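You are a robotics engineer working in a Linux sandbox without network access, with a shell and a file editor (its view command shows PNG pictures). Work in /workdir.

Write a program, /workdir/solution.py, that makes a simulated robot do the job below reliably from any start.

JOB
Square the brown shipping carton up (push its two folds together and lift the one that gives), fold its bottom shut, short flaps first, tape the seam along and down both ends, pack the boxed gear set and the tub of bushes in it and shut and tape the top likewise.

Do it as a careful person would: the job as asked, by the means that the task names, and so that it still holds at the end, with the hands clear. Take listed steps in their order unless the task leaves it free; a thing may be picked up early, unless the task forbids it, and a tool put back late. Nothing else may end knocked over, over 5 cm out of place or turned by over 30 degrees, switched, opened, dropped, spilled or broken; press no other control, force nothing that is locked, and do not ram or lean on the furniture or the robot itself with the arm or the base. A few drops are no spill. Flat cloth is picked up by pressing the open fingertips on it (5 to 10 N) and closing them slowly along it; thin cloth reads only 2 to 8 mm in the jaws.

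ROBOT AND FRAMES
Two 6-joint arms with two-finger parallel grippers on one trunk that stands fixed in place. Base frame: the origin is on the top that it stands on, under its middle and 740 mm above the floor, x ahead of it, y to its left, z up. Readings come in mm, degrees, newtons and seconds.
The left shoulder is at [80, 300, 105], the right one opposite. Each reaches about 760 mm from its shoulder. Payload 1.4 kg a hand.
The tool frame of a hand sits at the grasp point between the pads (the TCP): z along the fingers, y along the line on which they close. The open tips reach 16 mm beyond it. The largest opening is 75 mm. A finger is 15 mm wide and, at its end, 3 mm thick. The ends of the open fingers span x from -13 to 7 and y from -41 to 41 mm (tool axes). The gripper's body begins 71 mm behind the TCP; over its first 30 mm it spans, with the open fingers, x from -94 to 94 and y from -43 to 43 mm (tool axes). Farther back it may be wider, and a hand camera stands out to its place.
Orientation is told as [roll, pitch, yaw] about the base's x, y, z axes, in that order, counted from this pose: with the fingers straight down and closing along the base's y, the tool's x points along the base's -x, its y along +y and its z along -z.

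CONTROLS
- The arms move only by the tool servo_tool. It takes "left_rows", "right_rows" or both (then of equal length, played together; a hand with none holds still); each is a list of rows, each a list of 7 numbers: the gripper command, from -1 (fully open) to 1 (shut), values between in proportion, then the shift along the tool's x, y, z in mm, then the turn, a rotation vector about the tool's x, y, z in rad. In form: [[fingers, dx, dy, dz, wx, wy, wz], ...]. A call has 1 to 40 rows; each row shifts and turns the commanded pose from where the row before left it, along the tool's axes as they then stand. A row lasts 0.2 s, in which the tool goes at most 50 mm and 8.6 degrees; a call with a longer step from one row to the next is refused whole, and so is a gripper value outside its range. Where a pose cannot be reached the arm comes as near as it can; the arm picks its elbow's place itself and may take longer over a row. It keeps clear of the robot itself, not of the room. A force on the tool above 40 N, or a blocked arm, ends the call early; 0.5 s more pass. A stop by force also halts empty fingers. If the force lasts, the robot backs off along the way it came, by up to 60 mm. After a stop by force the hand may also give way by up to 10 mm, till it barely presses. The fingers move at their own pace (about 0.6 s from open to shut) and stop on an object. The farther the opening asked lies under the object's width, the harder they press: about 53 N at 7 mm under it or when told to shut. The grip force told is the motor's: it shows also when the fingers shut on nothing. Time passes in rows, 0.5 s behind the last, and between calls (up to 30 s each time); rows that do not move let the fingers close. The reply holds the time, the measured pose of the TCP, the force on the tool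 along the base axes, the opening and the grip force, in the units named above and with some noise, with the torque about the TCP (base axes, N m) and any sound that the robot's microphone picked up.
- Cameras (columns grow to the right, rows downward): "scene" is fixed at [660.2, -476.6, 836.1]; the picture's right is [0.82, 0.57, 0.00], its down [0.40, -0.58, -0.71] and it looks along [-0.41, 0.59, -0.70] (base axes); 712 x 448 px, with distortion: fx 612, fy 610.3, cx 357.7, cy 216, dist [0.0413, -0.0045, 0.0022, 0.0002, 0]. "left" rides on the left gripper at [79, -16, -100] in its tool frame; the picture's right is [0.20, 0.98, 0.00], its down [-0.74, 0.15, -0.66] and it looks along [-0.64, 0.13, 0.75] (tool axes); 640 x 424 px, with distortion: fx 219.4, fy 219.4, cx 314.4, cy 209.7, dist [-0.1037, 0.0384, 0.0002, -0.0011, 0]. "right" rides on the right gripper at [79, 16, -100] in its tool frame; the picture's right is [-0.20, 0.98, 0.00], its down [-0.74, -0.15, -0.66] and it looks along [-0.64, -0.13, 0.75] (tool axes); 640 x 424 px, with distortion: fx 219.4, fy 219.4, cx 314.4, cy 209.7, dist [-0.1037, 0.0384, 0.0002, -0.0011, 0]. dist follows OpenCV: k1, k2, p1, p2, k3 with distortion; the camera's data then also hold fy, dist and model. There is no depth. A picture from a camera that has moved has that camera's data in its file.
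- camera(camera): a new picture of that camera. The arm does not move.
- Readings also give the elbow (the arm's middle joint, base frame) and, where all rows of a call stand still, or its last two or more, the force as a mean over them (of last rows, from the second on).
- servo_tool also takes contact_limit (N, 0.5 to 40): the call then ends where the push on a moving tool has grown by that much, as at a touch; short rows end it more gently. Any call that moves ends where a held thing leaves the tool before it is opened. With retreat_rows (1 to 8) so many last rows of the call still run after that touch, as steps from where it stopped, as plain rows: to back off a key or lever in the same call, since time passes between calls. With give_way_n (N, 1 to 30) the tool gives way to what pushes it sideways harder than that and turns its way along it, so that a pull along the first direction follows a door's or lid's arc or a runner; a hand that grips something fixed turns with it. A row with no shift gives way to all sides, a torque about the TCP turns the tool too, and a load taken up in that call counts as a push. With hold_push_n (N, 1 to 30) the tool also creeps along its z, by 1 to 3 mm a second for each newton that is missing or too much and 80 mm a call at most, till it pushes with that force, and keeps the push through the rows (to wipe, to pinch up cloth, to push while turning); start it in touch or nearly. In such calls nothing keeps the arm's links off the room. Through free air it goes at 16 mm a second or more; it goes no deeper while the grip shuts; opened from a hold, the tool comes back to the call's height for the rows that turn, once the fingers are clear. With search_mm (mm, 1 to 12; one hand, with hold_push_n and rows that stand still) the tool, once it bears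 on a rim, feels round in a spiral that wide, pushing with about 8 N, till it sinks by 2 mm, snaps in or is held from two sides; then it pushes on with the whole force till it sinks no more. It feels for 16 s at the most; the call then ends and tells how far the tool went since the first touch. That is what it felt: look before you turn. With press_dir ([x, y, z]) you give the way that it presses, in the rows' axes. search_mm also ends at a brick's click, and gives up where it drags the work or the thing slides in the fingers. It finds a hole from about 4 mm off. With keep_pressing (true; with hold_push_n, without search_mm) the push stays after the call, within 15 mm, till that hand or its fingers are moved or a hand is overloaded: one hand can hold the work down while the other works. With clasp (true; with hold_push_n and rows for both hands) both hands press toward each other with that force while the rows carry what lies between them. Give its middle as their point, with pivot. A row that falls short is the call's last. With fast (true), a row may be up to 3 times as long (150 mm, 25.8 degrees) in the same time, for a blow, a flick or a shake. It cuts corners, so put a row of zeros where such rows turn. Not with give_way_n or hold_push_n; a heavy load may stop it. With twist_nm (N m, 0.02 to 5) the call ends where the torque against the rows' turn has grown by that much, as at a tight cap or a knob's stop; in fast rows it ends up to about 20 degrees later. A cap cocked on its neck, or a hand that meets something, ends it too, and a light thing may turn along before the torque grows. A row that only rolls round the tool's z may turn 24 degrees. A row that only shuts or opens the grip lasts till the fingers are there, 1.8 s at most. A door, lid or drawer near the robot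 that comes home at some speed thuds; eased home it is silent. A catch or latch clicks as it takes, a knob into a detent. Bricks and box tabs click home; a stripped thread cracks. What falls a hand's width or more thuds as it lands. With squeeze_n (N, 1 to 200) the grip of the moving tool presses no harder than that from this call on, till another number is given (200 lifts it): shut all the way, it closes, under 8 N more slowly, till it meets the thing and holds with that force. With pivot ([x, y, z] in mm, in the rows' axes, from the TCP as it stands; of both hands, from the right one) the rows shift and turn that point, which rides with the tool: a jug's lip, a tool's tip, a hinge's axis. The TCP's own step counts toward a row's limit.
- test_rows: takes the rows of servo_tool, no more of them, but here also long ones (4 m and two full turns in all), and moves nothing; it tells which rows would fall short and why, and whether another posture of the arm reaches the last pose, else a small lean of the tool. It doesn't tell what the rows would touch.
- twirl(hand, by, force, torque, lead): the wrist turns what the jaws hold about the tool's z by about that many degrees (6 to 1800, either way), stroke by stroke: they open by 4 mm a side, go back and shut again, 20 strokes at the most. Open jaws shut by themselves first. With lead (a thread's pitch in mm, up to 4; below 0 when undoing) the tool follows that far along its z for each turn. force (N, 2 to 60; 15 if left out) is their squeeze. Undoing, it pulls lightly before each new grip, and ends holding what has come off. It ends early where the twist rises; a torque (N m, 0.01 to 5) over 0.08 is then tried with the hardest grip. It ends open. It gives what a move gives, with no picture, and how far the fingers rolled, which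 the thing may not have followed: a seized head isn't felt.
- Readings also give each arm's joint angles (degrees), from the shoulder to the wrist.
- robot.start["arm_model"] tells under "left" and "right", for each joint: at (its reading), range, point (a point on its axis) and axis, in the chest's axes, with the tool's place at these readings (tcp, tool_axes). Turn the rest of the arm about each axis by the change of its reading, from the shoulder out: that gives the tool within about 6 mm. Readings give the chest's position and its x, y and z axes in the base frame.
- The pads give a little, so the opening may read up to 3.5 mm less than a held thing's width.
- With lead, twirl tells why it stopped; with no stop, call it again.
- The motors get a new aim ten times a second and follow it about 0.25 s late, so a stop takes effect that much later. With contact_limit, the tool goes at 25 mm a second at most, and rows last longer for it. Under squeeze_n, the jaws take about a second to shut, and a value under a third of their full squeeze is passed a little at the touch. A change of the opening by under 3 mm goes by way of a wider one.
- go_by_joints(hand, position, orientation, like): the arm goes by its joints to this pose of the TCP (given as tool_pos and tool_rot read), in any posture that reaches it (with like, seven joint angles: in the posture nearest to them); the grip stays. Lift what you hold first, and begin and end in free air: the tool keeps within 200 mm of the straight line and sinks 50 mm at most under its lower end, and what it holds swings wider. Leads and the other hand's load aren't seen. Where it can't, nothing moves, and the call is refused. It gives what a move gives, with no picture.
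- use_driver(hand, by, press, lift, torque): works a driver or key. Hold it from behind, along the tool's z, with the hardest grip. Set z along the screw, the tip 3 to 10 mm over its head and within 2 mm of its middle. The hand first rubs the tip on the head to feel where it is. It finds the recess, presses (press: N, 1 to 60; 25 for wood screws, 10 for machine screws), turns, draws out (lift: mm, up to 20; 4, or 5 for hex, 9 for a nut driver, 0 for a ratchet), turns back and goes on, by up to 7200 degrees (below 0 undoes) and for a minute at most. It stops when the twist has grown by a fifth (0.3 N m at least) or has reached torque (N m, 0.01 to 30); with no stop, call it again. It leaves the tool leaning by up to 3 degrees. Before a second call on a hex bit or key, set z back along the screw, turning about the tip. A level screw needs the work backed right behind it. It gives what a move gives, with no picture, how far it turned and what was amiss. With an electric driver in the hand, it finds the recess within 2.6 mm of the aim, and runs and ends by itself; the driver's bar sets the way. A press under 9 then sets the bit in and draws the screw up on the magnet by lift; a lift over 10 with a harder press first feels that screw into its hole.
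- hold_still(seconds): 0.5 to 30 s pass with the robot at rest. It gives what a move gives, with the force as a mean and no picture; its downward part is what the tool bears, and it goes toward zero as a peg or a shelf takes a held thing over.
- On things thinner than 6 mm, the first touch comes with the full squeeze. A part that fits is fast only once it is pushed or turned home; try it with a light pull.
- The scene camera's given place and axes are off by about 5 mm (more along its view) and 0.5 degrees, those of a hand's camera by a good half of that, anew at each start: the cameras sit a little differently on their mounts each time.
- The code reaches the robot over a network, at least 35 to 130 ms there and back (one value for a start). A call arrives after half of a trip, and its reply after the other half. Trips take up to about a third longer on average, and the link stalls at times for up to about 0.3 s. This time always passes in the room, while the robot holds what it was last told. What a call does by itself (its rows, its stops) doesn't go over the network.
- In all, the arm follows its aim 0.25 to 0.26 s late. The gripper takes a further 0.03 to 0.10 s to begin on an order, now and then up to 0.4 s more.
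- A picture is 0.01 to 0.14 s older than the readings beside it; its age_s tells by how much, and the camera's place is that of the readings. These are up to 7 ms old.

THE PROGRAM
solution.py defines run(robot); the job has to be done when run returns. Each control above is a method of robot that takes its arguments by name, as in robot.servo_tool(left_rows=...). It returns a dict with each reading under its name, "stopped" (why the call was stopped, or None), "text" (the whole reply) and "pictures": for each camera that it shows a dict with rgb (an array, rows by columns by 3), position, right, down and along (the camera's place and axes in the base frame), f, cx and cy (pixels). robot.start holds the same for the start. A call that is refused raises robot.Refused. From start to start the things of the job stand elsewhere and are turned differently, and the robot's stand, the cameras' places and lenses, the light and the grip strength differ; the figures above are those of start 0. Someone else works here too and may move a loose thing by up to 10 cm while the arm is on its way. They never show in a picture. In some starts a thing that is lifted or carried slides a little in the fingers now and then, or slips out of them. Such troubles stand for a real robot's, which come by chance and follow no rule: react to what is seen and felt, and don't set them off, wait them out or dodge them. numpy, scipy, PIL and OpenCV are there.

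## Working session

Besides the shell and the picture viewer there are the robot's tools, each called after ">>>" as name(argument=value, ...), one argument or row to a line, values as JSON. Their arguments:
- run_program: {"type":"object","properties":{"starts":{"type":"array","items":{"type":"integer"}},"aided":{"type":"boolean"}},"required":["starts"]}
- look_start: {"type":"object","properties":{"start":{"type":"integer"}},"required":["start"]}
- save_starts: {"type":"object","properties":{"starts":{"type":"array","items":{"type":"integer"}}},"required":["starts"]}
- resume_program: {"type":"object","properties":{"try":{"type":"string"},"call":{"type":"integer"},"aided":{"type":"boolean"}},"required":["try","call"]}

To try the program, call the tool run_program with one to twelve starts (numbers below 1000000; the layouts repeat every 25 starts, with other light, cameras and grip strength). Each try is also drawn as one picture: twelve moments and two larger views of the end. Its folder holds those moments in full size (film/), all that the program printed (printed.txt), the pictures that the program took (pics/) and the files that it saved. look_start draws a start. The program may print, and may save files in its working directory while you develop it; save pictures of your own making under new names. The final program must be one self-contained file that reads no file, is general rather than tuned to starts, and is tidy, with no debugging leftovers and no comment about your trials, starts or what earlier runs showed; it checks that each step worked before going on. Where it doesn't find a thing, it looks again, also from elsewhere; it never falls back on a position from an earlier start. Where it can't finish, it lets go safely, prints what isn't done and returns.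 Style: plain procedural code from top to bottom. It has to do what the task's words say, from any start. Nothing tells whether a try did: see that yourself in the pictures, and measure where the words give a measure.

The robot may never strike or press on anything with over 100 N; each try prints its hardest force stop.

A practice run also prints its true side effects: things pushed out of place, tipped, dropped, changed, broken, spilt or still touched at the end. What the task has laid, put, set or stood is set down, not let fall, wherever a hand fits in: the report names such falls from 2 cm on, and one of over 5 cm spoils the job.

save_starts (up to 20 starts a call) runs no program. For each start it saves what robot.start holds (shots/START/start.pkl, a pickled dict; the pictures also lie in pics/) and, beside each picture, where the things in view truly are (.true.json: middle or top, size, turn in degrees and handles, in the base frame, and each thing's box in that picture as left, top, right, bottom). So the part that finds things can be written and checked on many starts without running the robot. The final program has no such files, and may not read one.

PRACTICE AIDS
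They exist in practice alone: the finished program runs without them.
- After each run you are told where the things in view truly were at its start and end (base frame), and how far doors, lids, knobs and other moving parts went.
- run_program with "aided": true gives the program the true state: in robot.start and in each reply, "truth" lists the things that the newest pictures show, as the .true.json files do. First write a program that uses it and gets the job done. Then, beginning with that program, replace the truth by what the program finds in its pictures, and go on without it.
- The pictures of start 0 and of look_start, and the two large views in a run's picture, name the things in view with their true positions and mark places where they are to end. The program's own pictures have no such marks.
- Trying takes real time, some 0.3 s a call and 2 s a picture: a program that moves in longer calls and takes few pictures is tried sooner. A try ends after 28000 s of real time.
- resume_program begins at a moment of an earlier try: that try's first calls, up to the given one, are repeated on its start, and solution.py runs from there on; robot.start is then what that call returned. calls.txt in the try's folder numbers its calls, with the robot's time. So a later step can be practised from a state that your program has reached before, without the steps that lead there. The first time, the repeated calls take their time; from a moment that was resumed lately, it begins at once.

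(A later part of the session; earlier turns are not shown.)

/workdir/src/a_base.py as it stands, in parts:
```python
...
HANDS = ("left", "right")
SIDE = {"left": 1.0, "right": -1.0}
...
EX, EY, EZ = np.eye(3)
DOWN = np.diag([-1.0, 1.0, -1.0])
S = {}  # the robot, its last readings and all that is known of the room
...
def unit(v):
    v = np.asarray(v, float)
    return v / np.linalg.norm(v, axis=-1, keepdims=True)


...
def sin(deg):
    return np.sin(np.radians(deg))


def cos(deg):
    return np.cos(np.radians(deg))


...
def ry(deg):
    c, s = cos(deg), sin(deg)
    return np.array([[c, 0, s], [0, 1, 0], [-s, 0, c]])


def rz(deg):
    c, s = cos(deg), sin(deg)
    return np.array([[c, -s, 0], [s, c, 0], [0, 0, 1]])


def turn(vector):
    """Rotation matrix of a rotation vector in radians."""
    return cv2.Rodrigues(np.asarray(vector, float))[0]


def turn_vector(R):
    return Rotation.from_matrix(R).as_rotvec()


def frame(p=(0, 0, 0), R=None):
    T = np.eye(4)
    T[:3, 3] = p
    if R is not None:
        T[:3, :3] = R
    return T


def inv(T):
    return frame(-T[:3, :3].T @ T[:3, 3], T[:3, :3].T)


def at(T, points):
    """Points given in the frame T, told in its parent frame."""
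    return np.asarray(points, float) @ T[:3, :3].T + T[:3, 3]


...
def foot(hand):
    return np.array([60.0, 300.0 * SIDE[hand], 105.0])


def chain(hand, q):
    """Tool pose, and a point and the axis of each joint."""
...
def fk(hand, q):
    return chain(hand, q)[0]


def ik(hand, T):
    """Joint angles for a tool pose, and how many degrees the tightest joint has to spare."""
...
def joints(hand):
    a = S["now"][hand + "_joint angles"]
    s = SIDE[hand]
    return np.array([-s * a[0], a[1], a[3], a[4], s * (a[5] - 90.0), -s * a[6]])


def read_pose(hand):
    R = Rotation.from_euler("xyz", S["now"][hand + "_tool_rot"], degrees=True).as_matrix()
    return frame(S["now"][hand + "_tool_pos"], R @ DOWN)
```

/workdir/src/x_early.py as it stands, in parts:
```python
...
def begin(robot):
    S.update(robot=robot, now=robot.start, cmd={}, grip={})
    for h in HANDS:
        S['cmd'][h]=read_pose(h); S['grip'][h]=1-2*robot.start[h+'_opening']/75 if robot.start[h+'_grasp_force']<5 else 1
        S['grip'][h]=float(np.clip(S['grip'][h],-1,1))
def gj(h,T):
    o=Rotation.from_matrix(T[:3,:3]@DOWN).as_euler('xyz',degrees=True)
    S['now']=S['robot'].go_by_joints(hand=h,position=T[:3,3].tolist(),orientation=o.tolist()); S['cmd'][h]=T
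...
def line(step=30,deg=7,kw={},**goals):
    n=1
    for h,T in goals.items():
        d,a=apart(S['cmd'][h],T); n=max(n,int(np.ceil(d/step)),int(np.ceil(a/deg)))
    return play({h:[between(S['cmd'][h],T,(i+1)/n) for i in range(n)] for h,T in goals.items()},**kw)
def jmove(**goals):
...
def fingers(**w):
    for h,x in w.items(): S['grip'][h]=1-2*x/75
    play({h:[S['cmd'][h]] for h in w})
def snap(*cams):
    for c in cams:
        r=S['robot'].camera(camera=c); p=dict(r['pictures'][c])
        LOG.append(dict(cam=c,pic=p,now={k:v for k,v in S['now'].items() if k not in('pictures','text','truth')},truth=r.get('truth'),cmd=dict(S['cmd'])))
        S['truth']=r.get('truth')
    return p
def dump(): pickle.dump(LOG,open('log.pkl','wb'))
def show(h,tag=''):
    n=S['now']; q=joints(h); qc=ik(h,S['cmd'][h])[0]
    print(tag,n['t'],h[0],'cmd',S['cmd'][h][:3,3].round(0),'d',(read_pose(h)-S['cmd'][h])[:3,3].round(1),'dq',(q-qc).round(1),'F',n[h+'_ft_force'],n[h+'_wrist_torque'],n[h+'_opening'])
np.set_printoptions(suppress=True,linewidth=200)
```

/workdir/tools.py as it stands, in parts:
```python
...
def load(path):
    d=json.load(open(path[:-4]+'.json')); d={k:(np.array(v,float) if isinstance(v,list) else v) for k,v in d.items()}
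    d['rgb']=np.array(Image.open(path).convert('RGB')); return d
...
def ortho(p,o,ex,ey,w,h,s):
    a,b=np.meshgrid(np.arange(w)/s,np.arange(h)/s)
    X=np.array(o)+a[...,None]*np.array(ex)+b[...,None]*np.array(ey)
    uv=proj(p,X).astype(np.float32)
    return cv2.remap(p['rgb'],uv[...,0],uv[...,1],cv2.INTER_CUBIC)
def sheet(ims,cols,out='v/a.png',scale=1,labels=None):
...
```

View /workdir/v/a.png

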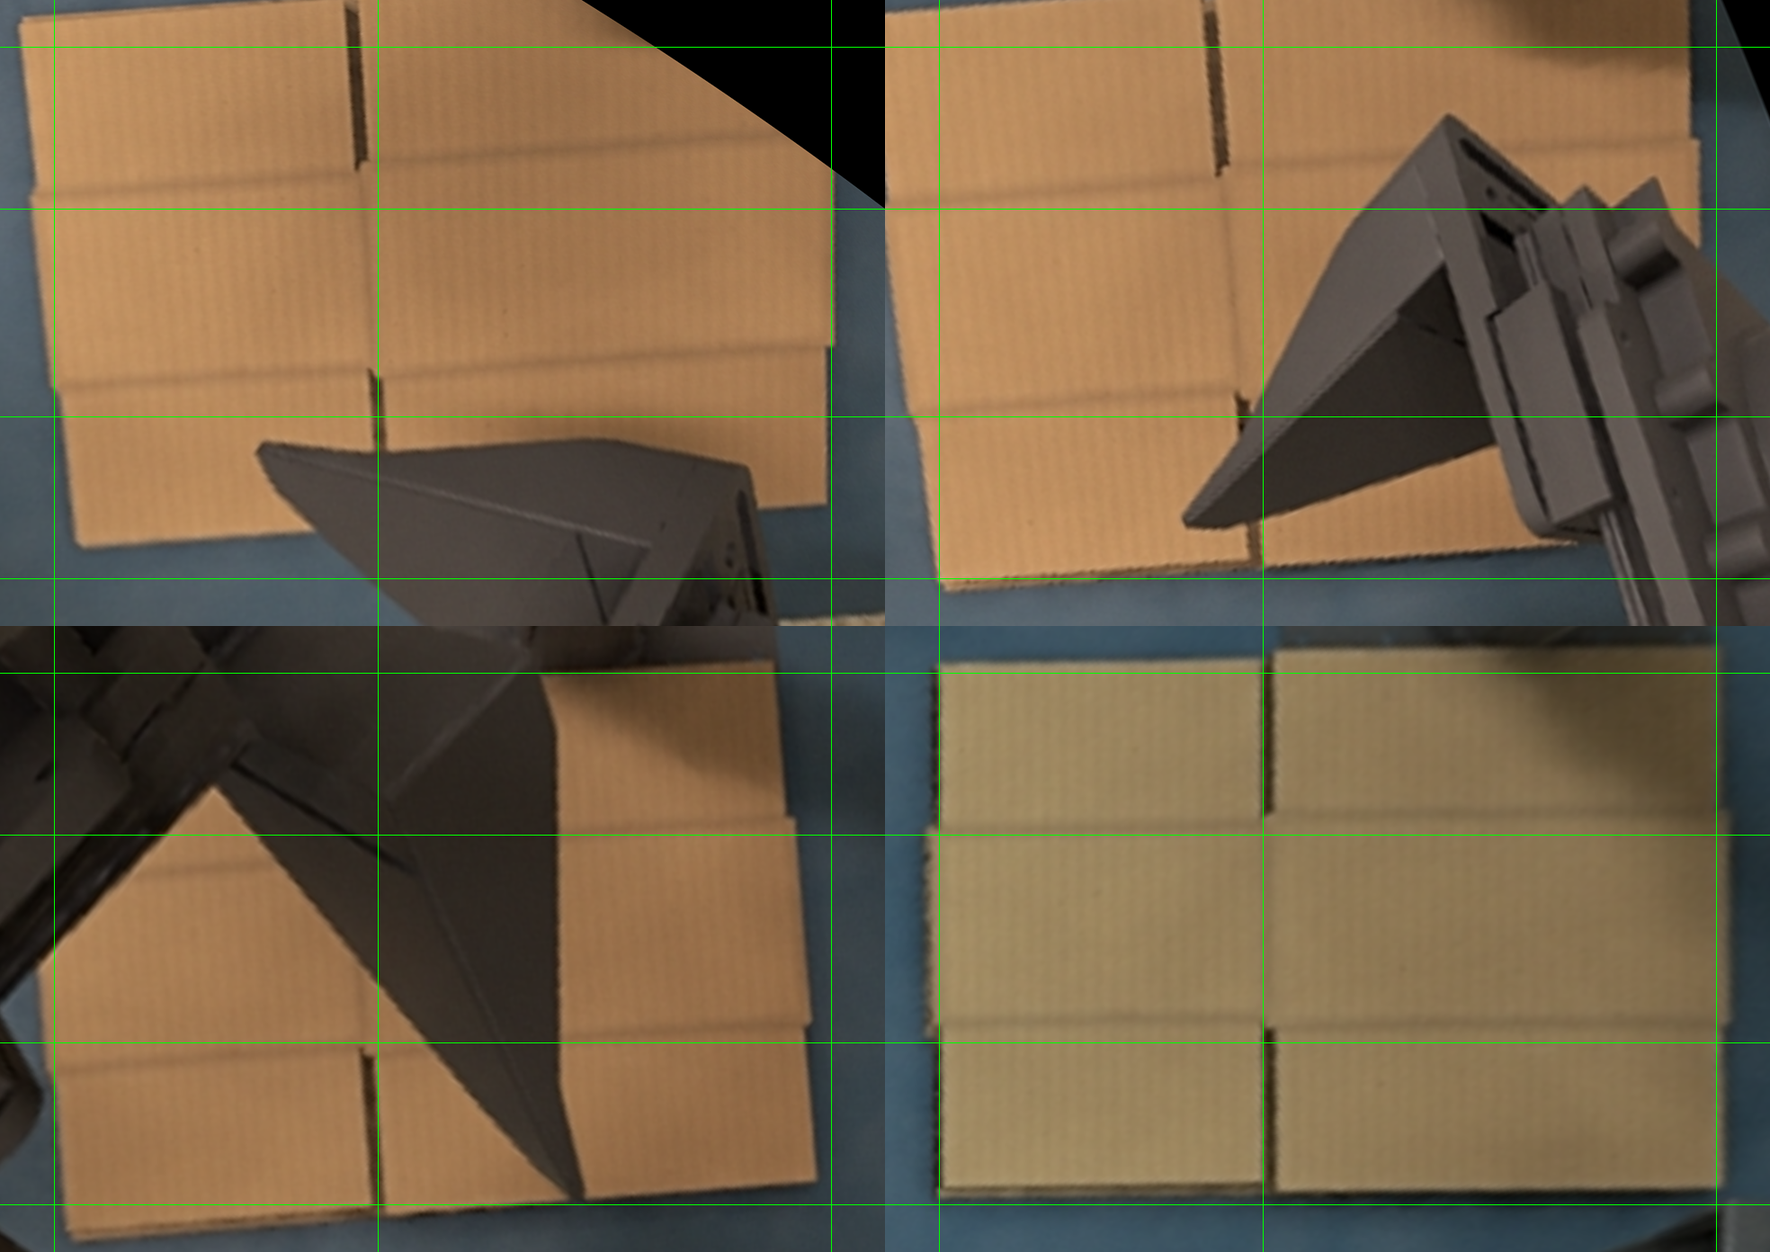

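```bash
cd /workdir; cat > t1.py <<'EOF'
from tools import *
exec(open('src/a_base.py').read())
L=pickle.load(open('runs/004_start9/log.pkl','rb'))
ims=[]
def view(p,T,y,g=.6):
    s=3
    im=ortho(p,at(T,[-110,y,-200]),T[:3,0],T[:3,2],int(220*s),int(230*s),s)
    im=(255*(im/255)**g).astype(np.uint8)
    for x in range(-100,101,20): cv2.line(im,(int((x+110)*s),0),(int((x+110)*s),900),(0,160,0),1); cv2.putText(im,str(x),(int((x+110)*s),12),0,.4,(255,255,0))
    for z in range(-200,30,20): cv2.line(im,(0,int((z+200)*s)),(1200,int((z+200)*s)),(0,160,0),1); cv2.putText(im,str(z),(0,int((z+200)*s)),0,.4,(255,255,0))
    return im
S['now']=L[6]['now']
ims.append(view(L[6]['pic'],read_pose('left'),37.5))
s=pickle.load(open('shots/17/start.pkl','rb')); S['now']=s
ims.append(view(s['pictures']['scene'],read_pose('left'),37.5))
s=pickle.load(open('shots/0/start.pkl','rb')); S['now']=s
ims.append(view(s['pictures']['scene'],read_pose('left'),-37.5))
g=lambda a:Image.fromarray((255*(a/255)**.6).astype(np.uint8))
ims.append(g(L[6]['pic']['rgb']).crop((140,100,470,424)).resize((660,648),Image.LANCZOS))
s=pickle.load(open('shots/4/start.pkl','rb'))
ims.append(g(s['pictures']['scene']['rgb']).crop((240,0,380,140)).resize((660,660),Image.LANCZOS))
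ims.append(g(L[49]['pic']['rgb']).crop((110,110,340,340)).resize((660,660),Image.LANCZOS))
sheet(ims,3,scale=.9)
EOF
python3 t1.py
```

```text
(no output)
```

View /workdir/v/a.png

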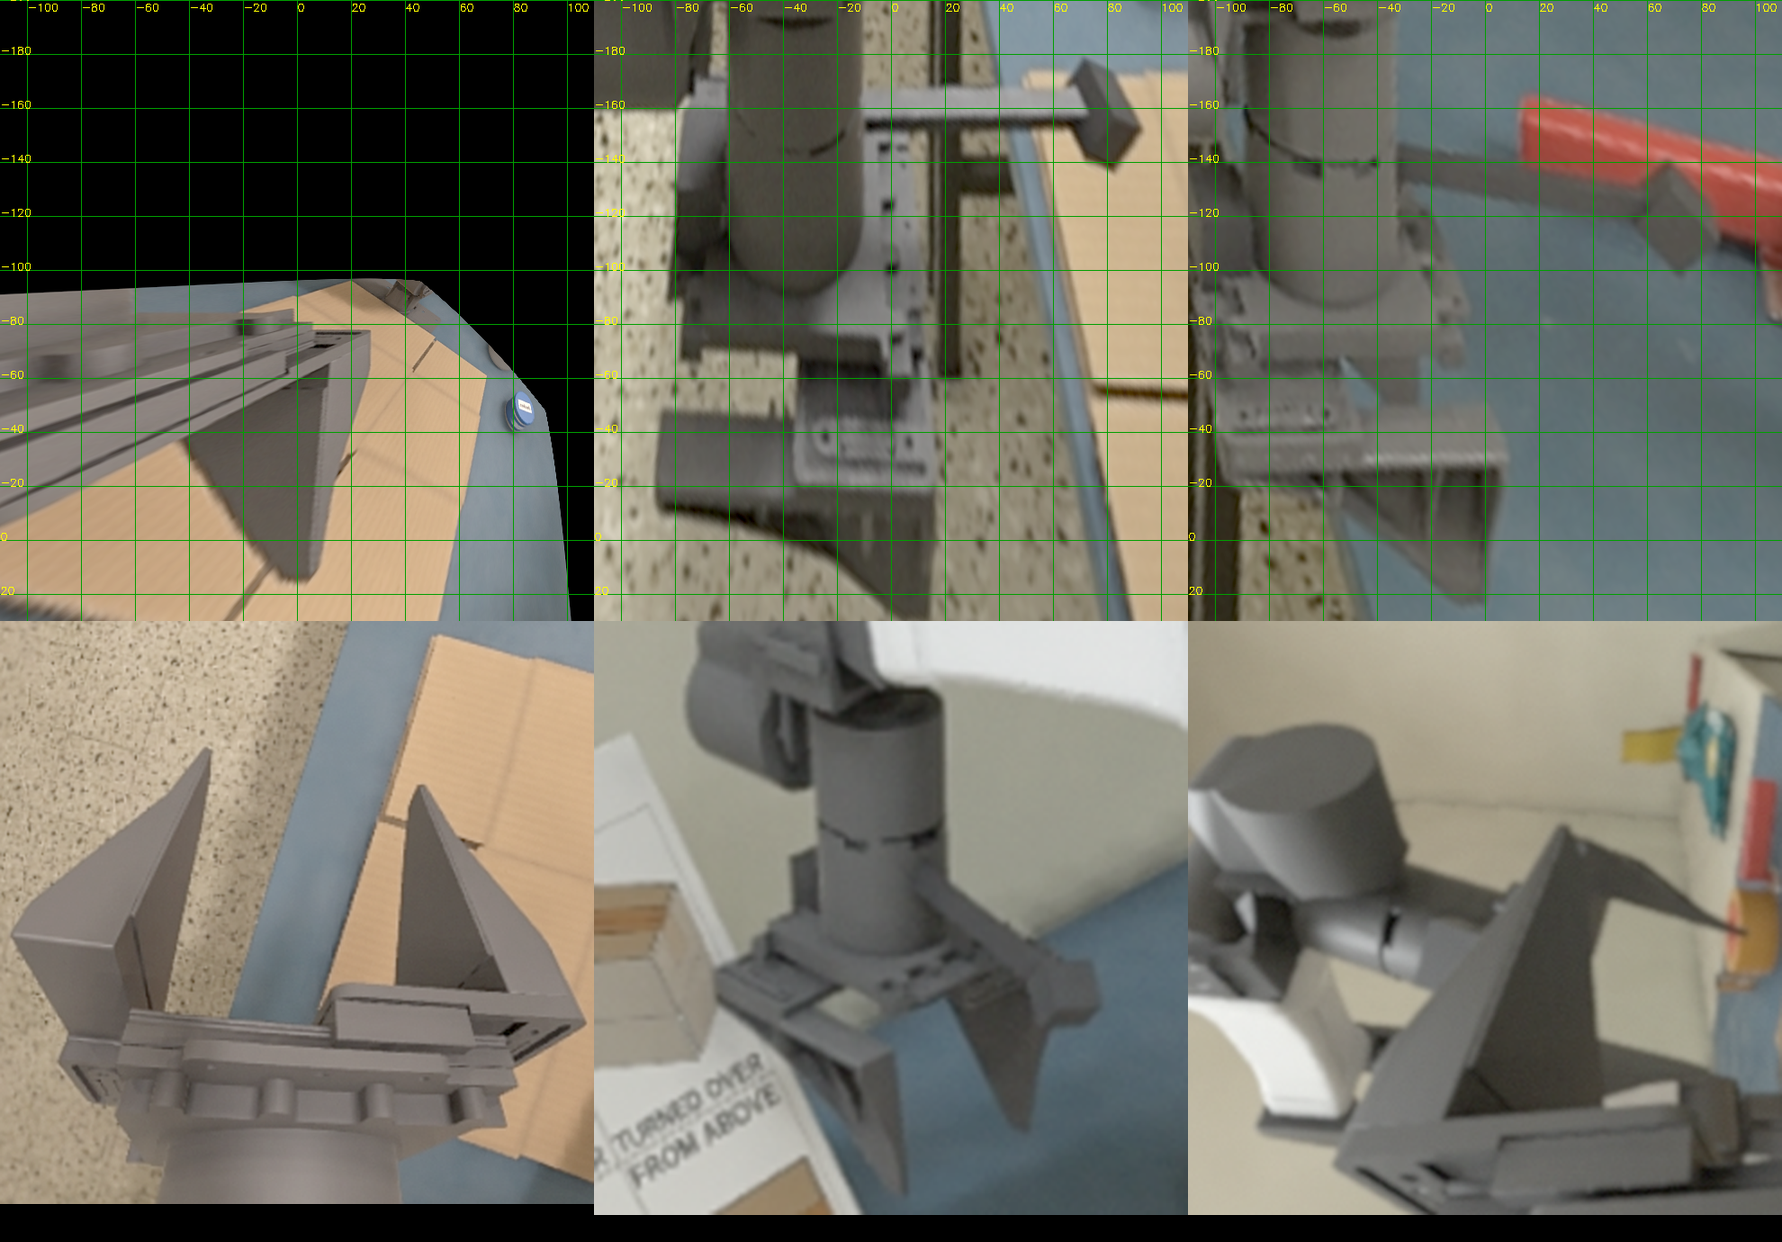

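```bash
cd /workdir; cat > src/b_see.py <<'EOF'

# ---------------------------------------------------------------- shapes

FINGER_BALLS = np.array([[0, 1.5, 12, 4], [-3, 3, 0, 7], [-2, 6, -15, 9], [-16, 5, -13, 8], [-2, 10, -32, 12],
                         [-24, 9, -30, 11], [-2, 13, -50, 14], [-26, 13, -50, 14], [-50, 13, -54, 13],
                         [-76, 13, -62, 13]])
PALM_BALLS = np.array([[-22, 22, -82, 24], [-22, -22, -82, 24], [-66, 22, -84, 26], [-66, -22, -84, 26],
                       [-44, 0, -112, 32], [-44, 0, -150, 31], [-44, 0, -180, 31], [-82, 0, -112, 20],
                       [10, -7, -115, 9], [35, -10, -115, 9], [58, -13, -112, 9], [82, -16, -108, 19]], float)


def hand_balls(hand, T, opening):
    """Balls (x, y, z, radius) that cover a hand, fingers first."""
    finger = FINGER_BALLS + [0, opening / 2, 0, 0]
    both = np.stack([finger, finger * [1, -1, 1, 1]], 1).reshape(-1, 4)
    balls = np.vstack([both, PALM_BALLS * [1, SIDE[hand], 1, 1]])
    return np.column_stack([at(T, balls[:, :3]), balls[:, 3]])


def arm_balls(hand, q, opening):
    """Balls that cover an arm, hand first."""
    T, p, a = chain(hand, q)
    back = rz(q[0]) @ ry(q[1] + q[2]) @ (-60.0 * EX)
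    balls = [[*(p[4] + 62 * a[4]), 36], [*(p[3] + 25 * a[4] + 0.3 * (p[4] - p[3])), 36], [*p[3], 42]]
    balls += [[*(p[3] + t * (p[2] + back - p[3])), 35] for t in (0.2, 0.4, 0.6, 0.8)]
    balls += [[*(p[2] + 0.2 * back), 50]]
    balls += [[*(p[2] + t * (p[1] - p[2])), 38] for t in (0.2, 0.4, 0.6, 0.8)]
    return np.vstack([hand_balls(hand, T, opening), balls, [[*p[1], 45], [*(p[0] - 60 * EZ), 42]]])


def block(T, low, high):
    """A box given by two corners in the frame T: its middle frame and half sizes."""
    low, high = np.asarray(low, float), np.asarray(high, float)
    return T @ frame((low + high) / 2), np.abs(high - low) / 2


def first_hit(origin, rays, blocks):
    """How far each ray goes till it meets one of the boxes, and which one."""
    best, which = np.full(len(rays), np.inf), np.full(len(rays), -1)
    for k, (T, half) in enumerate(blocks):
        o = T[:3, :3].T @ (origin - T[:3, 3])
        d = rays @ T[:3, :3] + 1e-12
        a, b = (-half - o) / d, (half - o) / d
        near, far = np.minimum(a, b).max(1), np.maximum(a, b).min(1)
        hit = (near < far) & (near > 0) & (near < best)
        best[hit], which[hit] = near[hit], k
    return best, which


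def behind_balls(origin, points, balls, margin):
    d = points - origin
    reach = np.linalg.norm(d, axis=1)
    c = balls[:, :3] - origin
    along = (d / reach[:, None]) @ c.T
    off = (c * c).sum(1) - along ** 2
    size = balls[:, 3] + np.minimum(margin, 0.03 * np.linalg.norm(c, axis=1))
    return ((off < size ** 2) & (along > 0) & (along < reach[:, None] + balls[:, 3])).any(1)


# ---------------------------------------------------------------- cameras

def camera_frame(picture):
    R = np.column_stack([picture["right"], picture["down"], picture["along"]])
    u, _, vt = np.linalg.svd(R)
    return frame(picture["position"], u @ vt)


def project(view, points, T=None):
    """Pixels of points; those outside the lens's field land far outside the picture."""
    X = at(inv(view["T"] if T is None else T), points)
    z = np.maximum(X[..., 2], 1e-3)
    x, y = X[..., 0] / z, X[..., 1] / z
    k1, k2, p1, p2, k3 = view["dist"]
    r2 = np.minimum(x * x + y * y, 4.5)
    s = 1 + r2 * (k1 + r2 * (k2 + r2 * k3))
    x, y = np.clip(x, -9, 9), np.clip(y, -9, 9)
    u = view["f"] * (x * s + 2 * p1 * x * y + p2 * (r2 + 2 * x * x)) + view["cx"]
    v = view["fy"] * (y * s + p1 * (r2 + 2 * y * y) + 2 * p2 * x * y) + view["cy"]
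    return np.stack([u, v], -1)


def in_picture(view, uv, margin=2):
    h, w = view["rgb"].shape[:2]
    return (uv[..., 0] > margin) & (uv[..., 0] < w - 1 - margin) & (uv[..., 1] > margin) & (uv[..., 1] < h - 1 - margin)


def sample(image, uv):
    """Values of an image at pixels given in an array of any shape."""
    flat = np.asarray(uv, np.float32).reshape(-1, 2)
    grid = np.resize(flat, (-(-len(flat) // 1000), 1000, 2))
    out = cv2.remap(image, grid, None, cv2.INTER_LINEAR, borderMode=cv2.BORDER_REPLICATE)
    return out.reshape(-1, *image.shape[2:])[:len(flat)].reshape(*np.shape(uv)[:-1], *image.shape[2:])

EOF
cat > t2.py <<'EOF'
from tools import *
import sys
exec(open('src/a_base.py').read()); exec(open('src/b_see.py').read())
np.set_printoptions(suppress=True,linewidth=200,precision=2)
def flat_blocks(F):
    B=[]
    for x0,x1,z,hw,tilt in ((-180,30,2,48,0),(30,180,4.3,44,1.8),(-180,-30,8.2,44,1.8),(-30,180,11,48,0)):
        T=F@frame([(x0+x1)/2,0,z],ry(-tilt)); l=(x1-x0)/2
        B.append(block(T,[-l,-hw,-2],[l,hw,2])); B.append(block(T,[-l+3,-hw-75,-2],[l-3,hw+75,2]))
    return B
def mkview(e):
    S['now']=e['now']; v=dict(e['pic']); v['T']=camera_frame(v); v['T0']=v['T'].copy(); v['cam']=e['cam']
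    f=cv2.GaussianBlur(v['rgb'].astype(np.float32),(0,0),.7); v['img']=f
    b=[]
    for h in HANDS:
        x=arm_balls(h,joints(h),e['now'][h+'_opening'])
        if h==e['cam']: x=np.delete(x,[29,30,31,28],0); v['q']=joints(h); v['tool']=read_pose(h); v['F']=e['now'][h+'_ft_force']; v['qc']=ik(h,e['cmd'][h])[0]
        b.append(x)
    v['balls']=np.vstack(b); return v
def outline(v,B,step=8):
    P=[];D=[]
    for T,hf in B:
        for a in range(3):
            n=int(2*hf[a]/step)
            if n<1: continue
            t=((np.arange(n)+.5)/n*2-1)*hf[a]
            for s1 in(-1,1):
                for s2 in (-1,1):
                    p=np.zeros((n,3)); p[:,a]=t; p[:,(a+1)%3]=s1*hf[(a+1)%3]; p[:,(a+2)%3]=s2*hf[(a+2)%3]
                    P.append(at(T,p)); D.append(np.tile(T[:3,a],(n,1)))
    P=np.vstack(P);D=np.vstack(D); o=v['T'][:3,3]
    r=unit(P-o); n=unit(np.cross(r,D))
    a=np.isinf(first_hit(o,r+n*1e-4,B)[0]); b=np.isinf(first_hit(o,r-n*1e-4,B)[0])
    n[b]*=-1
    k=(a!=b)&np.isinf(first_hit(o,r+n*6/v['f'],B)[0])&np.isinf(first_hit(o,unit(P+10*n-o),B)[0])&~behind_balls(o,P,v['balls'],12)
    P=P[k];n=n[k];D=D[k]
    uv=project(v,P); t=unit(project(v,P+D)-uv+1e-9); m=np.column_stack([-t[:,1],t[:,0]]); m*=np.sign(((project(v,P+n)-uv)*m).sum(1))[:,None]
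    k=in_picture(v,uv,6)
    return P[k],uv[k],m[k]
def edges(v,B,rng):
    P,uv,m=outline(v,B)
    s=np.arange(-rng-3,rng+3.01,.5)
    pts=uv[:,None]+s[None,:,None]*m[:,None]
    c=sample(v['img'],pts); br=np.log((c[...,0]+10)/(c[...,2]+10))
    drop=br[:,:-12]-br[:,12:]
    lin=c[...,0]-c[...,2]
    g=lin[:,5:-7]-lin[:,7:-5]
    gb=br[:,5:-7]-br[:,7:-5]
    sc=gb*(drop>.35)*(br[:,:-12]>.25)*(br[:,12:]<0)
    i=sc.argmax(1); ok=sc.max(1)>0.03
    j=np.arange(len(P))
    w=np.maximum(g,0)*(abs(np.arange(g.shape[1])[None]-i[:,None])<=5)+1e-9
    off=(w*s[6:-6]).sum(1)/w.sum(1)
    return P[ok],(uv+off[:,None]*m)[ok],m[ok]
def dT(x): return frame(x[:3],turn(np.radians(x[3:6])))
def free(v,B):
    x=np.zeros(6)
    for rng in (30,24,16,10,5,3,3):
        P,uv,m=edges(v,B,rng)
        r=least_squares(lambda x:np.r_[((project(v,P,v['T0']@dT(x))-uv)*m).sum(1)/(rng/8),x/[15,15,15,4,4,4]*(2 if rng>8 else .3)],x,loss='soft_l1')
        x=r.x; v['T']=v['T0']@dT(x)
    v['E']=(P,uv,m); v['cov']=np.linalg.inv(r.jac.T@r.jac); return x,len(P),np.std(r.fun[:-6])*rng/8
if __name__=='__main__':
    L=pickle.load(open('runs/004_start9/log.pkl','rb'))[:48]
    B=flat_blocks(frame([215,215,0],rz(90)))
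    V=[mkview(e) for e in L]; ims=[]
    for h in HANDS:
      for v in V:
        if v['cam']!=h: continue
        x,n,sd=free(v,B)
        E=v['T']@inv(v['T0'])
        print(h[0],v['q'].round(),'tcp',(E@v['tool']-v['tool'])[:3,3].round(1),'rot(tool)',np.degrees(v['tool'][:3,:3].T@turn_vector(E[:3,:3])).round(1),n,round(sd,2),np.sqrt(np.diag(v['cov'])).round(1))
        im=v['rgb'].copy()
        for u in v['E'][1]: cv2.circle(im,tuple(u.round().astype(int)),1,(0,255,0),-1)
        ims.append(im)
    pickle.dump(V,open('v/V.pkl','wb'))
    sheet(ims[:3]+ims[24:27],3,scale=.8)
EOF
python3 t2.py
```

```text
l [ -9.   6.  98.  80. -39. -90.] tcp [-9.4 -4.1  3.3] rot(tool) [ 2.2 -1.2  7.2] 88 0.36 [3.  1.1 1.2 0.1 0.5 0.1]
l [  2. -30. 115.  68. -35. -93.] tcp [-7.8 -7.4  0.8] rot(tool) [ 1.1 -0.7  6.8] 99 0.32 [2.6 1.3 1.1 0.2 0.4 0.1]
l [ -7.  -6. 101.  82. -44. -37.] tcp [-5.3 -2.7 -3.2] rot(tool) [-0.1 -1.9  6.7] 83 0.26 [0.8 1.  0.4 0.1 0.1 0.1]
l [  8.  -2. 113.  57. -41. -96.] tcp [-10.7  -5.5   5.8] rot(tool) [ 1.8 -0.1  7.4] 92 0.35 [0.6 1.7 0.7 0.2 0.1 0.1]
l [-36.   4.  88.  83.  31. 102.] tcp [ -6.7  -7.8 -24. ] rot(tool) [-0.   3.   5.5] 62 0.44 [11.  28.  42.6  6.1  2.9  0.8]
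l [-12.  -7. 103.  78. -33. -89.] tcp [-5.3 -5.  -1.3] rot(tool) [ 0.9 -0.6  6.5] 91 0.35 [3.5 1.6 1.2 0.3 0.5 0.1]
l [-12.  -6.  91.  80. -25. -89.] tcp [-5.4 -5.9 -1.9] rot(tool) [ 1.  -0.4  6.3] 99 0.42 [3.5 1.5 2.  0.2 0.5 0.2]
l [-73. -23. 117.  75.  38.  68.] tcp [ -0.9 -16.1  -6.2] rot(tool) [-1.4  0.6  4.8] 61 0.08 [ 4.4 31.3 29.3  4.4  1.   0.7]
l [ 19. -24. 119.  83. -38. -86.] tcp [-10.5  -6.9   2.2] rot(tool) [ 2.  -0.6  7.4] 95 0.24 [1.  1.4 0.2 0.2 0.1 0.1]
l [ 24. -16. 123.  77. -42. -58.] tcp [-9.8 -4.4 -0.3] rot(tool) [ 1.2 -1.   7.1] 103 0.42 [0.9 1.  0.5 0.2 0.1 0. ]
l [-27. -21. 121.  77. -26. -84.] tcp [-2.8 -3.   0.1] rot(tool) [ 1.1 -0.4  6.2] 65 0.23 [3.1 2.6 0.9 0.4 0.5 0.2]
l [  1. -14. 127.  77. -40. -76.] tcp [-3.8 -4.6 -0.1] rot(tool) [ 0.7 -0.7  7. ] 63 0.15 [1.2 0.8 0.2 0.1 0.2 0.1]
l [  57.  -12.  125.   82.  -53. -104.] tcp [-5.  -0.6 -9.5] rot(tool) [-0.9  0.9  6.4] 48 0.14 [38.7  3.6 21.5  0.7  5.   0.8]
l [ -7.  -5. 124.  69. -54. -98.] tcp [ -9.3 -21.7 -16.2] rot(tool) [ 3.5 -4.5  7.6] 34 0.42 [37.2 26.8 17.   5.7  5.7  2.6]
l [ 19. -29. 117.  75. -52. -86.] tcp [-6.9 -3.1 -2. ] rot(tool) [0.7 0.2 6.7] 94 0.25 [2.1 1.6 0.8 0.2 0.3 0.1]
l [-48.  -2. 101.  78.   9.  95.] tcp [  0.  -12.    3.1] rot(tool) [-1.3  1.4  5.1] 55 0.16 [ 9.  11.6  1.3  2.   1.7  0.9]
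l [-14. -12. 104.  82.  10. 108.] tcp [  2.5  20.9 -41.2] rot(tool) [-7.  -7.1  3.9] 77 0.6 [ 4.2 15.6  9.   2.2  0.9  0.3]Traceback (most recent call last):
  File "/workdir/t2.py", line 70, in <module>
    x,n,sd=free(v,B)
           ~~~~^^^^^
  File "/workdir/t2.py", line 59, in free
    P,uv,m=edges(v,B,rng)
           ~~~~~^^^^^^^^^
  File "/workdir/t2.py", line 44, in edges
    c=sample(v['img'],pts); br=np.log((c[...,0]+10)/(c[...,2]+10))
  File "<string>", line 91, in sample
cv2.error: OpenCV(4.12.0) /io/opencv/modules/imgproc/src/imgwarp.cpp:1703: error: (-215:Assertion failed) !_map1.empty() in function 'remap'
```

```bash
cd /workdir; sed -i 's|grid = np.resize(flat, (-(-len(flat) // 1000), 1000, 2))|grid = np.resize(flat, (len(flat) // 1000 + 1, 1000, 2))|' src/b_see.py; cat > t3.py <<'EOF'
from t2 import *
L=pickle.load(open(sys.argv[1]+'/log.pkl','rb'))[:48]
B=flat_blocks(frame([215,215,0],rz(90)))
def grav(h,q):
    T,p,a=chain(h,q)
    M=[(1.2,(p[1]+p[2])/2,1),(1.0,(p[2]+p[3])/2,2),(.45,(p[3]+p[4])/2+40*a[4],3),(.35,p[4],4),(.7,at(T,[-40,0,-95]),5)]
    return np.array([sum(np.cross(c-p[j],[0,0,-9.81*m])@a[j] for m,c,l in M if l>=j)/1000 for j in range(6)])
for h in HANDS:
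    V=[mkview(e) for e in L if e['cam']==h]
    for v in V: v['g']=grav(h,v['q']); v['M']=inv(fk(h,v['q']))@v['T0']
    def cam(v,x):
        q=v['q']; dq=x[:6]+x[12:18]*v['g']+x[18:24]*np.tanh(v['g']/.03)+x[24:30]*np.tanh((v['qc']-q)*3)+x[30:36]*sin(q-[0,0,100,70,0,0])+x[36:42]*(cos(q-[0,0,100,70,0,0])-1)
        Bs=frame(foot(h))@dT(x[42:48])@frame(-foot(h))
        return Bs@fk(h,q+dq)@v['M']@dT(x[6:12])
    x=np.zeros(48); sig=np.r_[[2,2,2,2,2,5],[3]*3,[.4]*3,[1]*30,[3]*3,[1]*3]
    def solve(x,idx,rng):
        def res(y):
            z=x.copy(); z[idx]=y
            return np.concatenate([((project(v,v['E'][0],cam(v,z))-v['E'][1])*v['E'][2]).sum(1)/(rng/8) for v in V]+[z/sig*3])
        r=least_squares(res,x[idx],loss='soft_l1'); z=x.copy(); z[idx]=r.x
        return z,np.median(abs(r.fun[:-48]))*1.48*rng/8,r.cost
    base=list(range(12))
    for rng in (30,20,12,8,6):
        for v in V: v['T']=cam(v,x); v['E']=edges(v,B,rng)
        x,sd,c=solve(x,base,rng)
    print(h,x[:12],sd,c)
    for name,ex in (('comp',range(12,18)),('lashg',range(18,24)),('lashm',range(24,30)),('sincos',range(30,42)),('base',range(42,48)),('3',range(12,30)),('all',range(12,48))):
        z,sd,c=solve(x,base+list(ex),6); print(name,round(sd,3),round(c),z[:12],z[list(ex)])
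EOF
time python3 t3.py runs/004_start9
```

```text
left [-0.68 -1.58  1.42 -1.91 -0.07  5.47  1.49  3.25 -3.48  0.23 -0.07 -0.41] 1.2979859890350225 1637.0764391071611
comp 1.099 1458 [-0.67 -1.73  2.44 -1.51 -0.06  5.38  1.34  3.2  -1.07  0.59 -0.06 -0.32] [ 0.   -0.05 -0.29  0.71  1.08 -0.05]
lashg 1.114 1501 [-0.71 -1.46  1.24 -1.98 -0.04  5.41  1.46  4.26 -3.07  0.41 -0.08 -0.35] [ 0.   -0.17  0.16  0.13  0.01 -0.5 ]
lashm 1.086 1341 [-0.67 -1.67  1.24 -1.68 -0.05  5.57  1.58  0.87 -2.27 -0.09 -0.11 -0.46] [-0.39  0.02  0.03  0.01 -0.09 -0.14]
sincos 0.874 1192 [-0.53 -1.72  0.12 -0.42 -0.54  5.34  2.2   1.05  1.71  0.57 -0.09 -0.43] [-1.2  -2.09 -0.97 -1.25 -0.94 -0.04  1.31 -0.16 -0.63 -0.01 -1.71 -0.31]
base 0.598 566 [ 0.24 -0.19  0.38 -1.32  0.11  5.81 -0.2   2.81 -5.79  0.02  0.13  0.1 ] [-5.67 -7.57 -6.48  0.37 -1.34  0.06]
3 0.903 1133 [-0.62 -1.55  0.95 -1.06 -0.11  5.45  1.41  1.44  1.22  0.24 -0.09 -0.33] [ 0.   -0.08 -0.1   0.22  2.1   0.   -0.   -0.17  0.15  0.12 -0.38 -0.4  -0.42  0.24  0.04 -0.01 -0.05 -0.08]
all 0.35 265 [ 0.2   0.51  0.14 -1.58  0.16  5.7   0.13 -0.17 -1.09  0.14  0.04  0.04] [ 0.   -0.03  0.01  0.35  0.19  0.    0.    0.11  0.03  0.07  0.08  0.08 -0.26 -0.02 -0.03 -0.06 -0.05 -0.08 -0.17 -0.11 -0.28 -0.35 -0.48  0.02  0.23  0.05  0.63 -0.19 -0.12 -0.16 -7.12 -6.16 -0.27
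  0.06 -1.33  0.05]
right [-0.89 -0.61  1.92  0.28  1.75  3.17 -2.36 -3.16 -4.45 -0.93  0.03  0.09] 0.6738114253469577 605.9663847519432
comp 0.59 521 [-1.04 -2.08  6.64 -1.65  2.05  2.98 -4.23 -0.5  -5.38 -0.62  0.09  0.26] [ 0.    0.11 -0.54  0.97 -0.09 -0.06]
lashg 0.614 581 [-0.88 -0.52  1.37  0.62  1.69  3.56 -1.87 -4.14 -2.9  -0.96 -0.08 -0.01] [-0.   -0.11  0.17  0.12  0.1  -1.01]
lashm 0.525 399 [-0.92 -0.09  1.2   0.56  1.63  3.19 -1.19 -5.37 -2.31 -1.21  0.09  0.22] [-0.26 -0.08 -0.04  0.05 -0.12 -0.15]
sincos 0.503 424 [-0.38 -0.61  2.02 -0.12  1.93  3.23  0.23 -3.94 -3.01 -0.96 -0.13 -0.13] [-0.61 -1.14 -1.15 -0.58 -0.83 -0.17  0.68 -0.24  0.68 -2.83  0.    0.07]
base 0.533 464 [-0.23 -0.59  0.91  1.44  1.8   3.72 -0.36  2.05 -8.23 -0.59 -0.06 -0.02] [  6.35   1.12 -11.25   0.25  -0.4   -0.05]
3 0.391 315 [-0.97 -0.79  4.37 -0.47  1.91  3.59 -1.05 -4.32 -2.17 -0.9   0.04  0.1 ] [-0.    0.07 -0.47  0.82 -0.05 -0.01 -0.   -0.14  0.19 -0.1   0.04 -0.95 -0.26 -0.08 -0.04 -0.01 -0.1  -0.15]
all 0.293 197 [-0.12 -0.47  1.04  0.32  2.03  3.86  0.63 -0.08 -0.69 -0.35  0.1   0.07] [ 0.    0.03  0.11  0.57  0.   -0.01 -0.   -0.1   0.15  0.07  0.06 -0.44 -0.22 -0.03 -0.02 -0.02 -0.12 -0.07 -0.33  0.08 -0.62 -0.15 -0.69  0.14  0.04  0.07  0.15 -0.09 -0.42 -0.13  8.01 -1.44 -3.58
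  0.68 -0.54 -0.03]
real	0m14.243s
user	0m24.172s
sys	0m0.242s
```

```bash
cd /workdir; cat > t4.py <<'EOF'
from t2 import *
L=pickle.load(open('runs/004_start9/log.pkl','rb'))[:48]
for h in HANDS:
    V=[mkview(e) for e in L if e['cam']==h]
    d=np.array([v['q']-v['qc'] for v in V])[1:]; s=np.sign(np.diff([v['qc'] for v in V],axis=0))
    for j in range(6): print(h,j,'+',d[s[:,j]>0,j].round(1),'-',d[s[:,j]<0,j].round(1))
EOF
python3 t4.py
cat > e.py <<'EOF'
def run(robot):
    begin(robot)
    for h in HANDS: gj(h,frame([330,SIDE[h]*300,140],DOWN))
    jmove(right=frame([250,-230,60],DOWN)); fingers(right=0)
    for z in (30,20,15,10,5,0,-5,-10,-10,-20,-10,0,10,20,30):
        line(right=frame([250,-230,z],DOWN),step=5); show('right')
    R=ry(-50)@DOWN
    line(right=frame([360,-250,70],R))
    for z in (40,30,20,10,0,-10,-20,-30,-40,-20,0,20,40):
        line(right=frame([360,-250,z],R),step=5); show('right')
    for i in range(3):
        S['now']=robot.hold_still(seconds=2); show('right')
    # drag the carton
    line(left=frame([215,180,60],DOWN))
    for z in (35,25,15):
        line(left=frame([215,180,z],DOWN),step=5); show('left')
    line(left=frame([245,150,15],DOWN),step=5); show('left'); print(S['now']['truth'][0])
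    line(left=frame([245,150,15],rz(20)@DOWN),deg=3); show('left'); print(S['now']['truth'][0])
    line(left=frame([245,150,60],rz(20)@DOWN)); show('left'); snap('scene'); print(S['truth'][0])
EOF
cat src/a_base.py src/x_early.py e.py > solution.py
```

```text
left 0 + [-0.2 -0.4 -0.3 -0.6 -0.4 -0.3 -0.5 -0.5 -0.3 -0.2 -0.3 -0.3 -0.4] - [0.4 0.3 0.2 0.1 0.1 0.3 0.5 0.3 0.3 0.5]
left 1 + [-1.  -0.8 -0.7 -0.9  0.3 -0.5 -0.5 -0.6 -0.5 -0.8 -0.7 -0.4 -0.8 -0.6] - [0.1 0.6 0.7 0.3 0.1 0.4 0.5 0.8 1. ]
left 2 + [-0.4 -0.7 -0.7 -0.9 -0.7 -0.5 -0.7  0.2 -0.4 -0.7 -0.7 -0.7] - [1.4 1.2 1.3 1.5 1.3 1.2 1.3 1.4 1.1 0.6 1.1]
left 3 + [-0.9 -0.6 -0.8 -0.6  0.3  0.2 -0.9 -0.5 -0.7 -1.  -0.9 -0.7 -0.8 -0.9] - [0.5 0.7 0.6 0.8 0.6 0.8 0.8 1.1 0.3]
left 4 + [-1.  -1.  -1.3 -0.8 -1.2 -0.8  0.7 -1.2 -0.9 -0.8 -1.2 -0.8 -1. ] - [1.2 1.2 1.2 1.1 1.1 1.4 1.2 1.2 1.5 1.3]
left 5 + [-0.9 -0.8 -0.7 -1.  -0.6 -0.5 -0.7 -0.2 -0.6 -0.6 -0.4 -0.6 -0.9] - [0.6 0.8 0.5 0.7 0.7 0.3 0.8 1.  0.6 0.5]
right 0 + [-0.3 -0.1 -0.5 -0.1 -0.1 -0.4 -0.2 -0.4 -0.3 -0.1 -0.1 -0.1] - [ 0.3  0.5  0.4  0.7  0.3 -0.1  0.5  0.4  0.5  0.4  0.5]
right 1 + [-0.6 -0.6 -0.9 -0.9 -0.6 -0.5 -0.9 -0.7 -0.8 -1.  -0.6 -0.7] - [0.7 0.6 0.4 0.5 0.8 0.5 0.9 0.5 0.2 0.6 0.1]
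right 2 + [-1.2 -0.8 -1.  -0.9 -0.8 -1.2 -0.7 -0.9 -0.7 -0.6] - [1.2 1.1 1.2 1.4 1.5 0.7 1.3 1.  1.2 1.5 1.7 1.4 1.6]
right 3 + [-1.  -0.9 -0.9 -1.1 -1.2 -0.8 -0.6 -0.9 -0.8 -0.9 -1.  -1.1] - [1.3 0.9 1.1 0.9 0.9 0.7 0.8 0.7 0.8 0.6 0.7]
right 4 + [-0.7 -0.9 -0.8 -1.1 -0.7 -0.6 -1.  -0.8 -0.7 -1.1 -1.1] - [1.2 1.  1.2 1.5 1.5 1.1 1.4 1.  1.  0.9 0.6 0.5]
right 5 + [-0.8 -0.7 -0.4 -0.5 -1.  -0.7 -0.6 -0.6 -0.8 -0.4 -1.  -0.3 -0.3 -0.4] - [0.7 1.  0.6 0.5 0.9 0.7 1.  0.6 1.1]
```

>>> run_program(
  starts=[9],
  aided=true,
)

```text
start 9: the program ran to its end; ended at 60 s after 44 calls; force stops 6, the hardest at 46 N; side effects: none; picture: runs/005_start9/film.png
truly, at the start (base frame, mm): brown shipping carton middle [215.0, 140.0, 2.0], turned 90.0 degrees; boxed gear set middle [346.0, -104.0, 18.0], turned 88.0 degrees; brown shipping carton inside top [257.0, 140.0, 79.0], turned 90.0 degrees; tub of bushes middle [132.0, -51.0, 19.0], turned 80.0 degrees; brown shipping carton back bottom flap middle [301.0, 290.0, 11.0], turned to 0.0 degrees (shut 90.0, open 0.0); blue plug middle [325.0, -444.0, 7.0], turned -90.0 degrees; brown shipping carton back wall middle [215.0, 290.0, 11.0], turned to 178.0 degrees (shut 90.0, open 0.0); brown shipping carton front bottom flap middle [301.0, 140.0, 2.0], turned to 0.0 degrees (shut 90.0, open 0.0); brown shipping carton left bottom flap middle [297.0, 110.0, 8.0], turned to 0.0 degrees (shut 90.0, open 0.0); blue plug middle [325.0, -496.0, 7.0], turned -90.0 degrees; brown shipping carton left wall middle [215.0, 110.0, 8.0], turned to 2.0 degrees (shut 90.0, open 0.0); brown shipping carton back top flap middle [129.0, 290.0, 11.0], turned to 0.0 degrees (shut 90.0, open 0.0); blue motor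 lead middle [201.0, -470.0, 3.0]; brown shipping carton front top flap middle [129.0, 140.0, 2.0], turned to 0.0 degrees (shut 90.0, open 0.0); brown shipping carton left top flap middle [133.0, 110.0, 8.0], turned to 0.0 degrees (shut 90.0, open 0.0); red tape gun middle [186.0, 541.0, 29.0], turned -170.0 degrees
truly, at the end (base frame, mm): brown shipping carton middle [225.0, 126.0, 2.0], turned 91.0 degrees; boxed gear set middle [346.0, -104.0, 18.0], turned 88.0 degrees; tub of bushes middle [132.0, -51.0, 19.0], turned 80.0 degrees; brown shipping carton left wall middle [225.0, 96.0, 8.0], turned to 2.0 degrees (shut 90.0, open 0.0); brown shipping carton front bottom flap middle [311.0, 128.0, 2.0], turned to 0.0 degrees (shut 90.0, open 0.0); brown shipping carton left bottom flap middle [308.0, 98.0, 8.0], turned to 0.0 degrees (shut 90.0, open 0.0); brown shipping carton front top flap middle [139.0, 125.0, 2.0], turned to 0.0 degrees (shut 90.0, open 0.0); brown shipping carton left top flap middle [143.0, 95.0, 8.0], turned to 0.0 degrees (shut 90.0, open 0.0); brown shipping carton back wall middle [222.0, 276.0, 11.0], turned to 178.0 degrees (shut 90.0, open 0.0); brown shipping carton back bottom flap middle [308.0, 278.0, 11.0], turned to 0.0 degrees (shut 90.0, open 0.0); brown shipping carton back top flap middle [136.0, 275.0, 11.0], turned to 0.0 degrees (shut 90.0, open 0.0); blue plug middle [325.0, -444.0, 7.0], turned -90.0 degrees; blue plug middle [325.0, -496.0, 7.0], turned -90.0 degrees; blue motor lead middle [201.0, -470.0, 3.0]; red tape gun middle [186.0, 541.0, 29.0], turned -170.0 degrees; carton leaflet middle [-164.0, 215.0, 133.0], turned 90.0 degrees
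truly, parts that move: brown shipping carton back bottom flap turns from 90 (shut) to 0 (open) degrees: 0 at the start, 0 to 0 on the way, 0 at the end; brown shipping carton back wall turns from 90 (shut) to 0 (open) degrees: 178 at the start, 178 to 178 on the way, 178 at the end; brown shipping carton front bottom flap turns from 90 (shut) to 0 (open) degrees: 0 at the start, 0 to 0 on the way, 0 at the end; brown shipping carton left bottom flap turns from 90 (shut) to 0 (open) degrees: 0 at the start, 0 to 0 on the way, 0 at the end; brown shipping carton left wall turns from 90 (shut) to 0 (open) degrees: 2 at the start, 2 to 2 on the way, 2 at the end; brown shipping carton back top flap turns from 90 (shut) to 0 (open) degrees: 0 at the start, 0 to 0 on the way, 0 at the end; brown shipping carton front top flap turns from 90 (shut) to 0 (open) degrees: 0 at the start, 0 to 0 on the way, 0 at the end; brown shipping carton left top flap turns from 90 (shut) to 0 (open) degrees: 0 at the start, 0 to 0 on the way, 0 at the end
ts limit at 46 N (the readings are from after the stop); the commanded pose is now the measured one
 35.1 r cmd [ 375. -241.   20.] d [0. 0. 0.] dq [ 0. -0.  0. -0.  0. -0.] F [-1.4, -0.4, 5.1] [0.01, 0.78, 0.01] 0.0
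STOP 37.3 stopped in row 9 (right hand): the force on the tool passed its limit at 46 N (the readings are from after the stop); the commanded pose is now the measured one
 37.3 r cmd [ 375. -241.   20.] d [0. 0. 0.] dq [-0.  -0.1  0.   0.   0.1 -0. ] F [-2.4, 0.4, 4.8] [0.0, 0.78, 0.04] 0.0
 39.0 r cmd [ 360. -250.    0.] d [14.6  9.  18.6] dq [ 0.1 -1.3 -0.8 -2.8  1.4  0.6] F [-6.8, -1.1, 11.0] [0.15, 0.68, 0.13] 0.0
 40.4 r cmd [ 360. -250.   20.] d [5.6 4.4 0.2] dq [ 0.1  0.9  0.8 -3.8  0.7  0.6] F [1.9, 0.3, -3.2] [0.07, -0.01, 0.01] 0.0
 41.8 r cmd [ 360. -250.   40.] d [ -4.1   1.5 -11.5] dq [ 0.   1.4  1.3 -1.5  0.7  0.6] F [-0.2, -0.3, -3.4] [0.08, -0.09, 0.03] 0.0
 44.4 r cmd [ 360. -250.   40.] d [ -5.2   0.9 -12.1] dq [ 0.   1.4  1.2 -1.   0.7  0.5] F [-0.1, 0.2, -3.5] [0.11, -0.06, 0.03] 0.0
 46.9 r cmd [ 360. -250.   40.] d [ -4.8   1.  -11.7] dq [ 0.   1.4  1.2 -1.   0.7  0.5] F [-0.6, -0.2, -3.1] [0.07, -0.06, 0.03] 0.0
 49.5 r cmd [ 360. -250.   40.] d [ -4.7   1.2 -11.2] dq [ 0.   1.4  1.1 -1.   0.6  0.5] F [0.3, 0.2, -2.1] [0.09, -0.06, 0.01] 0.0
 53.1 l cmd [215. 180.  35.] d [ 4.7 -6.7  8.7] dq [-0.1 -0.4 -1.9  0.8 -0.9 -0.1] F [0.5, 1.2, 1.2] [-0.02, 0.11, -0.05] 74.9
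 54.0 l cmd [215. 180.  25.] d [ 4.8 -6.9  8.4] dq [-0.2 -0.4 -1.9  0.9 -0.9 -0.2] F [1.5, 1.0, 1.8] [-0.02, 0.08, -0.02] 74.9
 55.0 l cmd [215. 180.  15.] d [ 5.7 -7.2 14.7] dq [-0.2 -1.  -2.8  2.4 -0.9 -0.2] F [1.3, -0.2, 9.8] [0.29, 0.06, -0.05] 74.8
 57.4 l cmd [245. 150.  15.] d [-20.4  15.2  13.4] dq [ 0.4 -1.7 -0.4  7.3 -0.1  0.8] F [-4.9, 7.6, 8.4] [-0.32, -0.09, -0.03] 74.6
{'name': 'brown shipping carton', 'centre': [217.0, 136.0, 2.0], 'size': [210.0, 96.0, 4.0], 'yaw': 90.0, 'tilt': 0, 'foot_top_z': [0.0, 4.0]}
 59.4 l cmd [245. 150.  15.] d [-14.6   3.2  12.8] dq [-0.7 -0.  -2.4  6.5 -1.   2.1] F [1.8, -0.4, 8.2] [0.07, 0.09, -0.16] 75.1
{'name': 'brown shipping carton', 'centre': [225.0, 126.0, 2.0], 'size': [210.0, 96.0, 4.0], 'yaw': 91.0, 'tilt': 0, 'foot_top_z': [0.0, 4.0]}
 60.4 l cmd [245. 150.  60.] d [ 3.1 -7.5 -3.4] dq [-0.6  0.7  0.1 -1.9 -0.8  0.1] F [-1.0, 0.1, -1.8] [-0.07, -0.04, -0.05] 75.1
{'name': 'brown shipping carton', 'centre': [225.0, 126.0, 2.0], 'size': [210.0, 96.0, 4.0], 'yaw': 91.0, 'tilt': 0, 'foot_top_z': [0.0, 4.0]}
```

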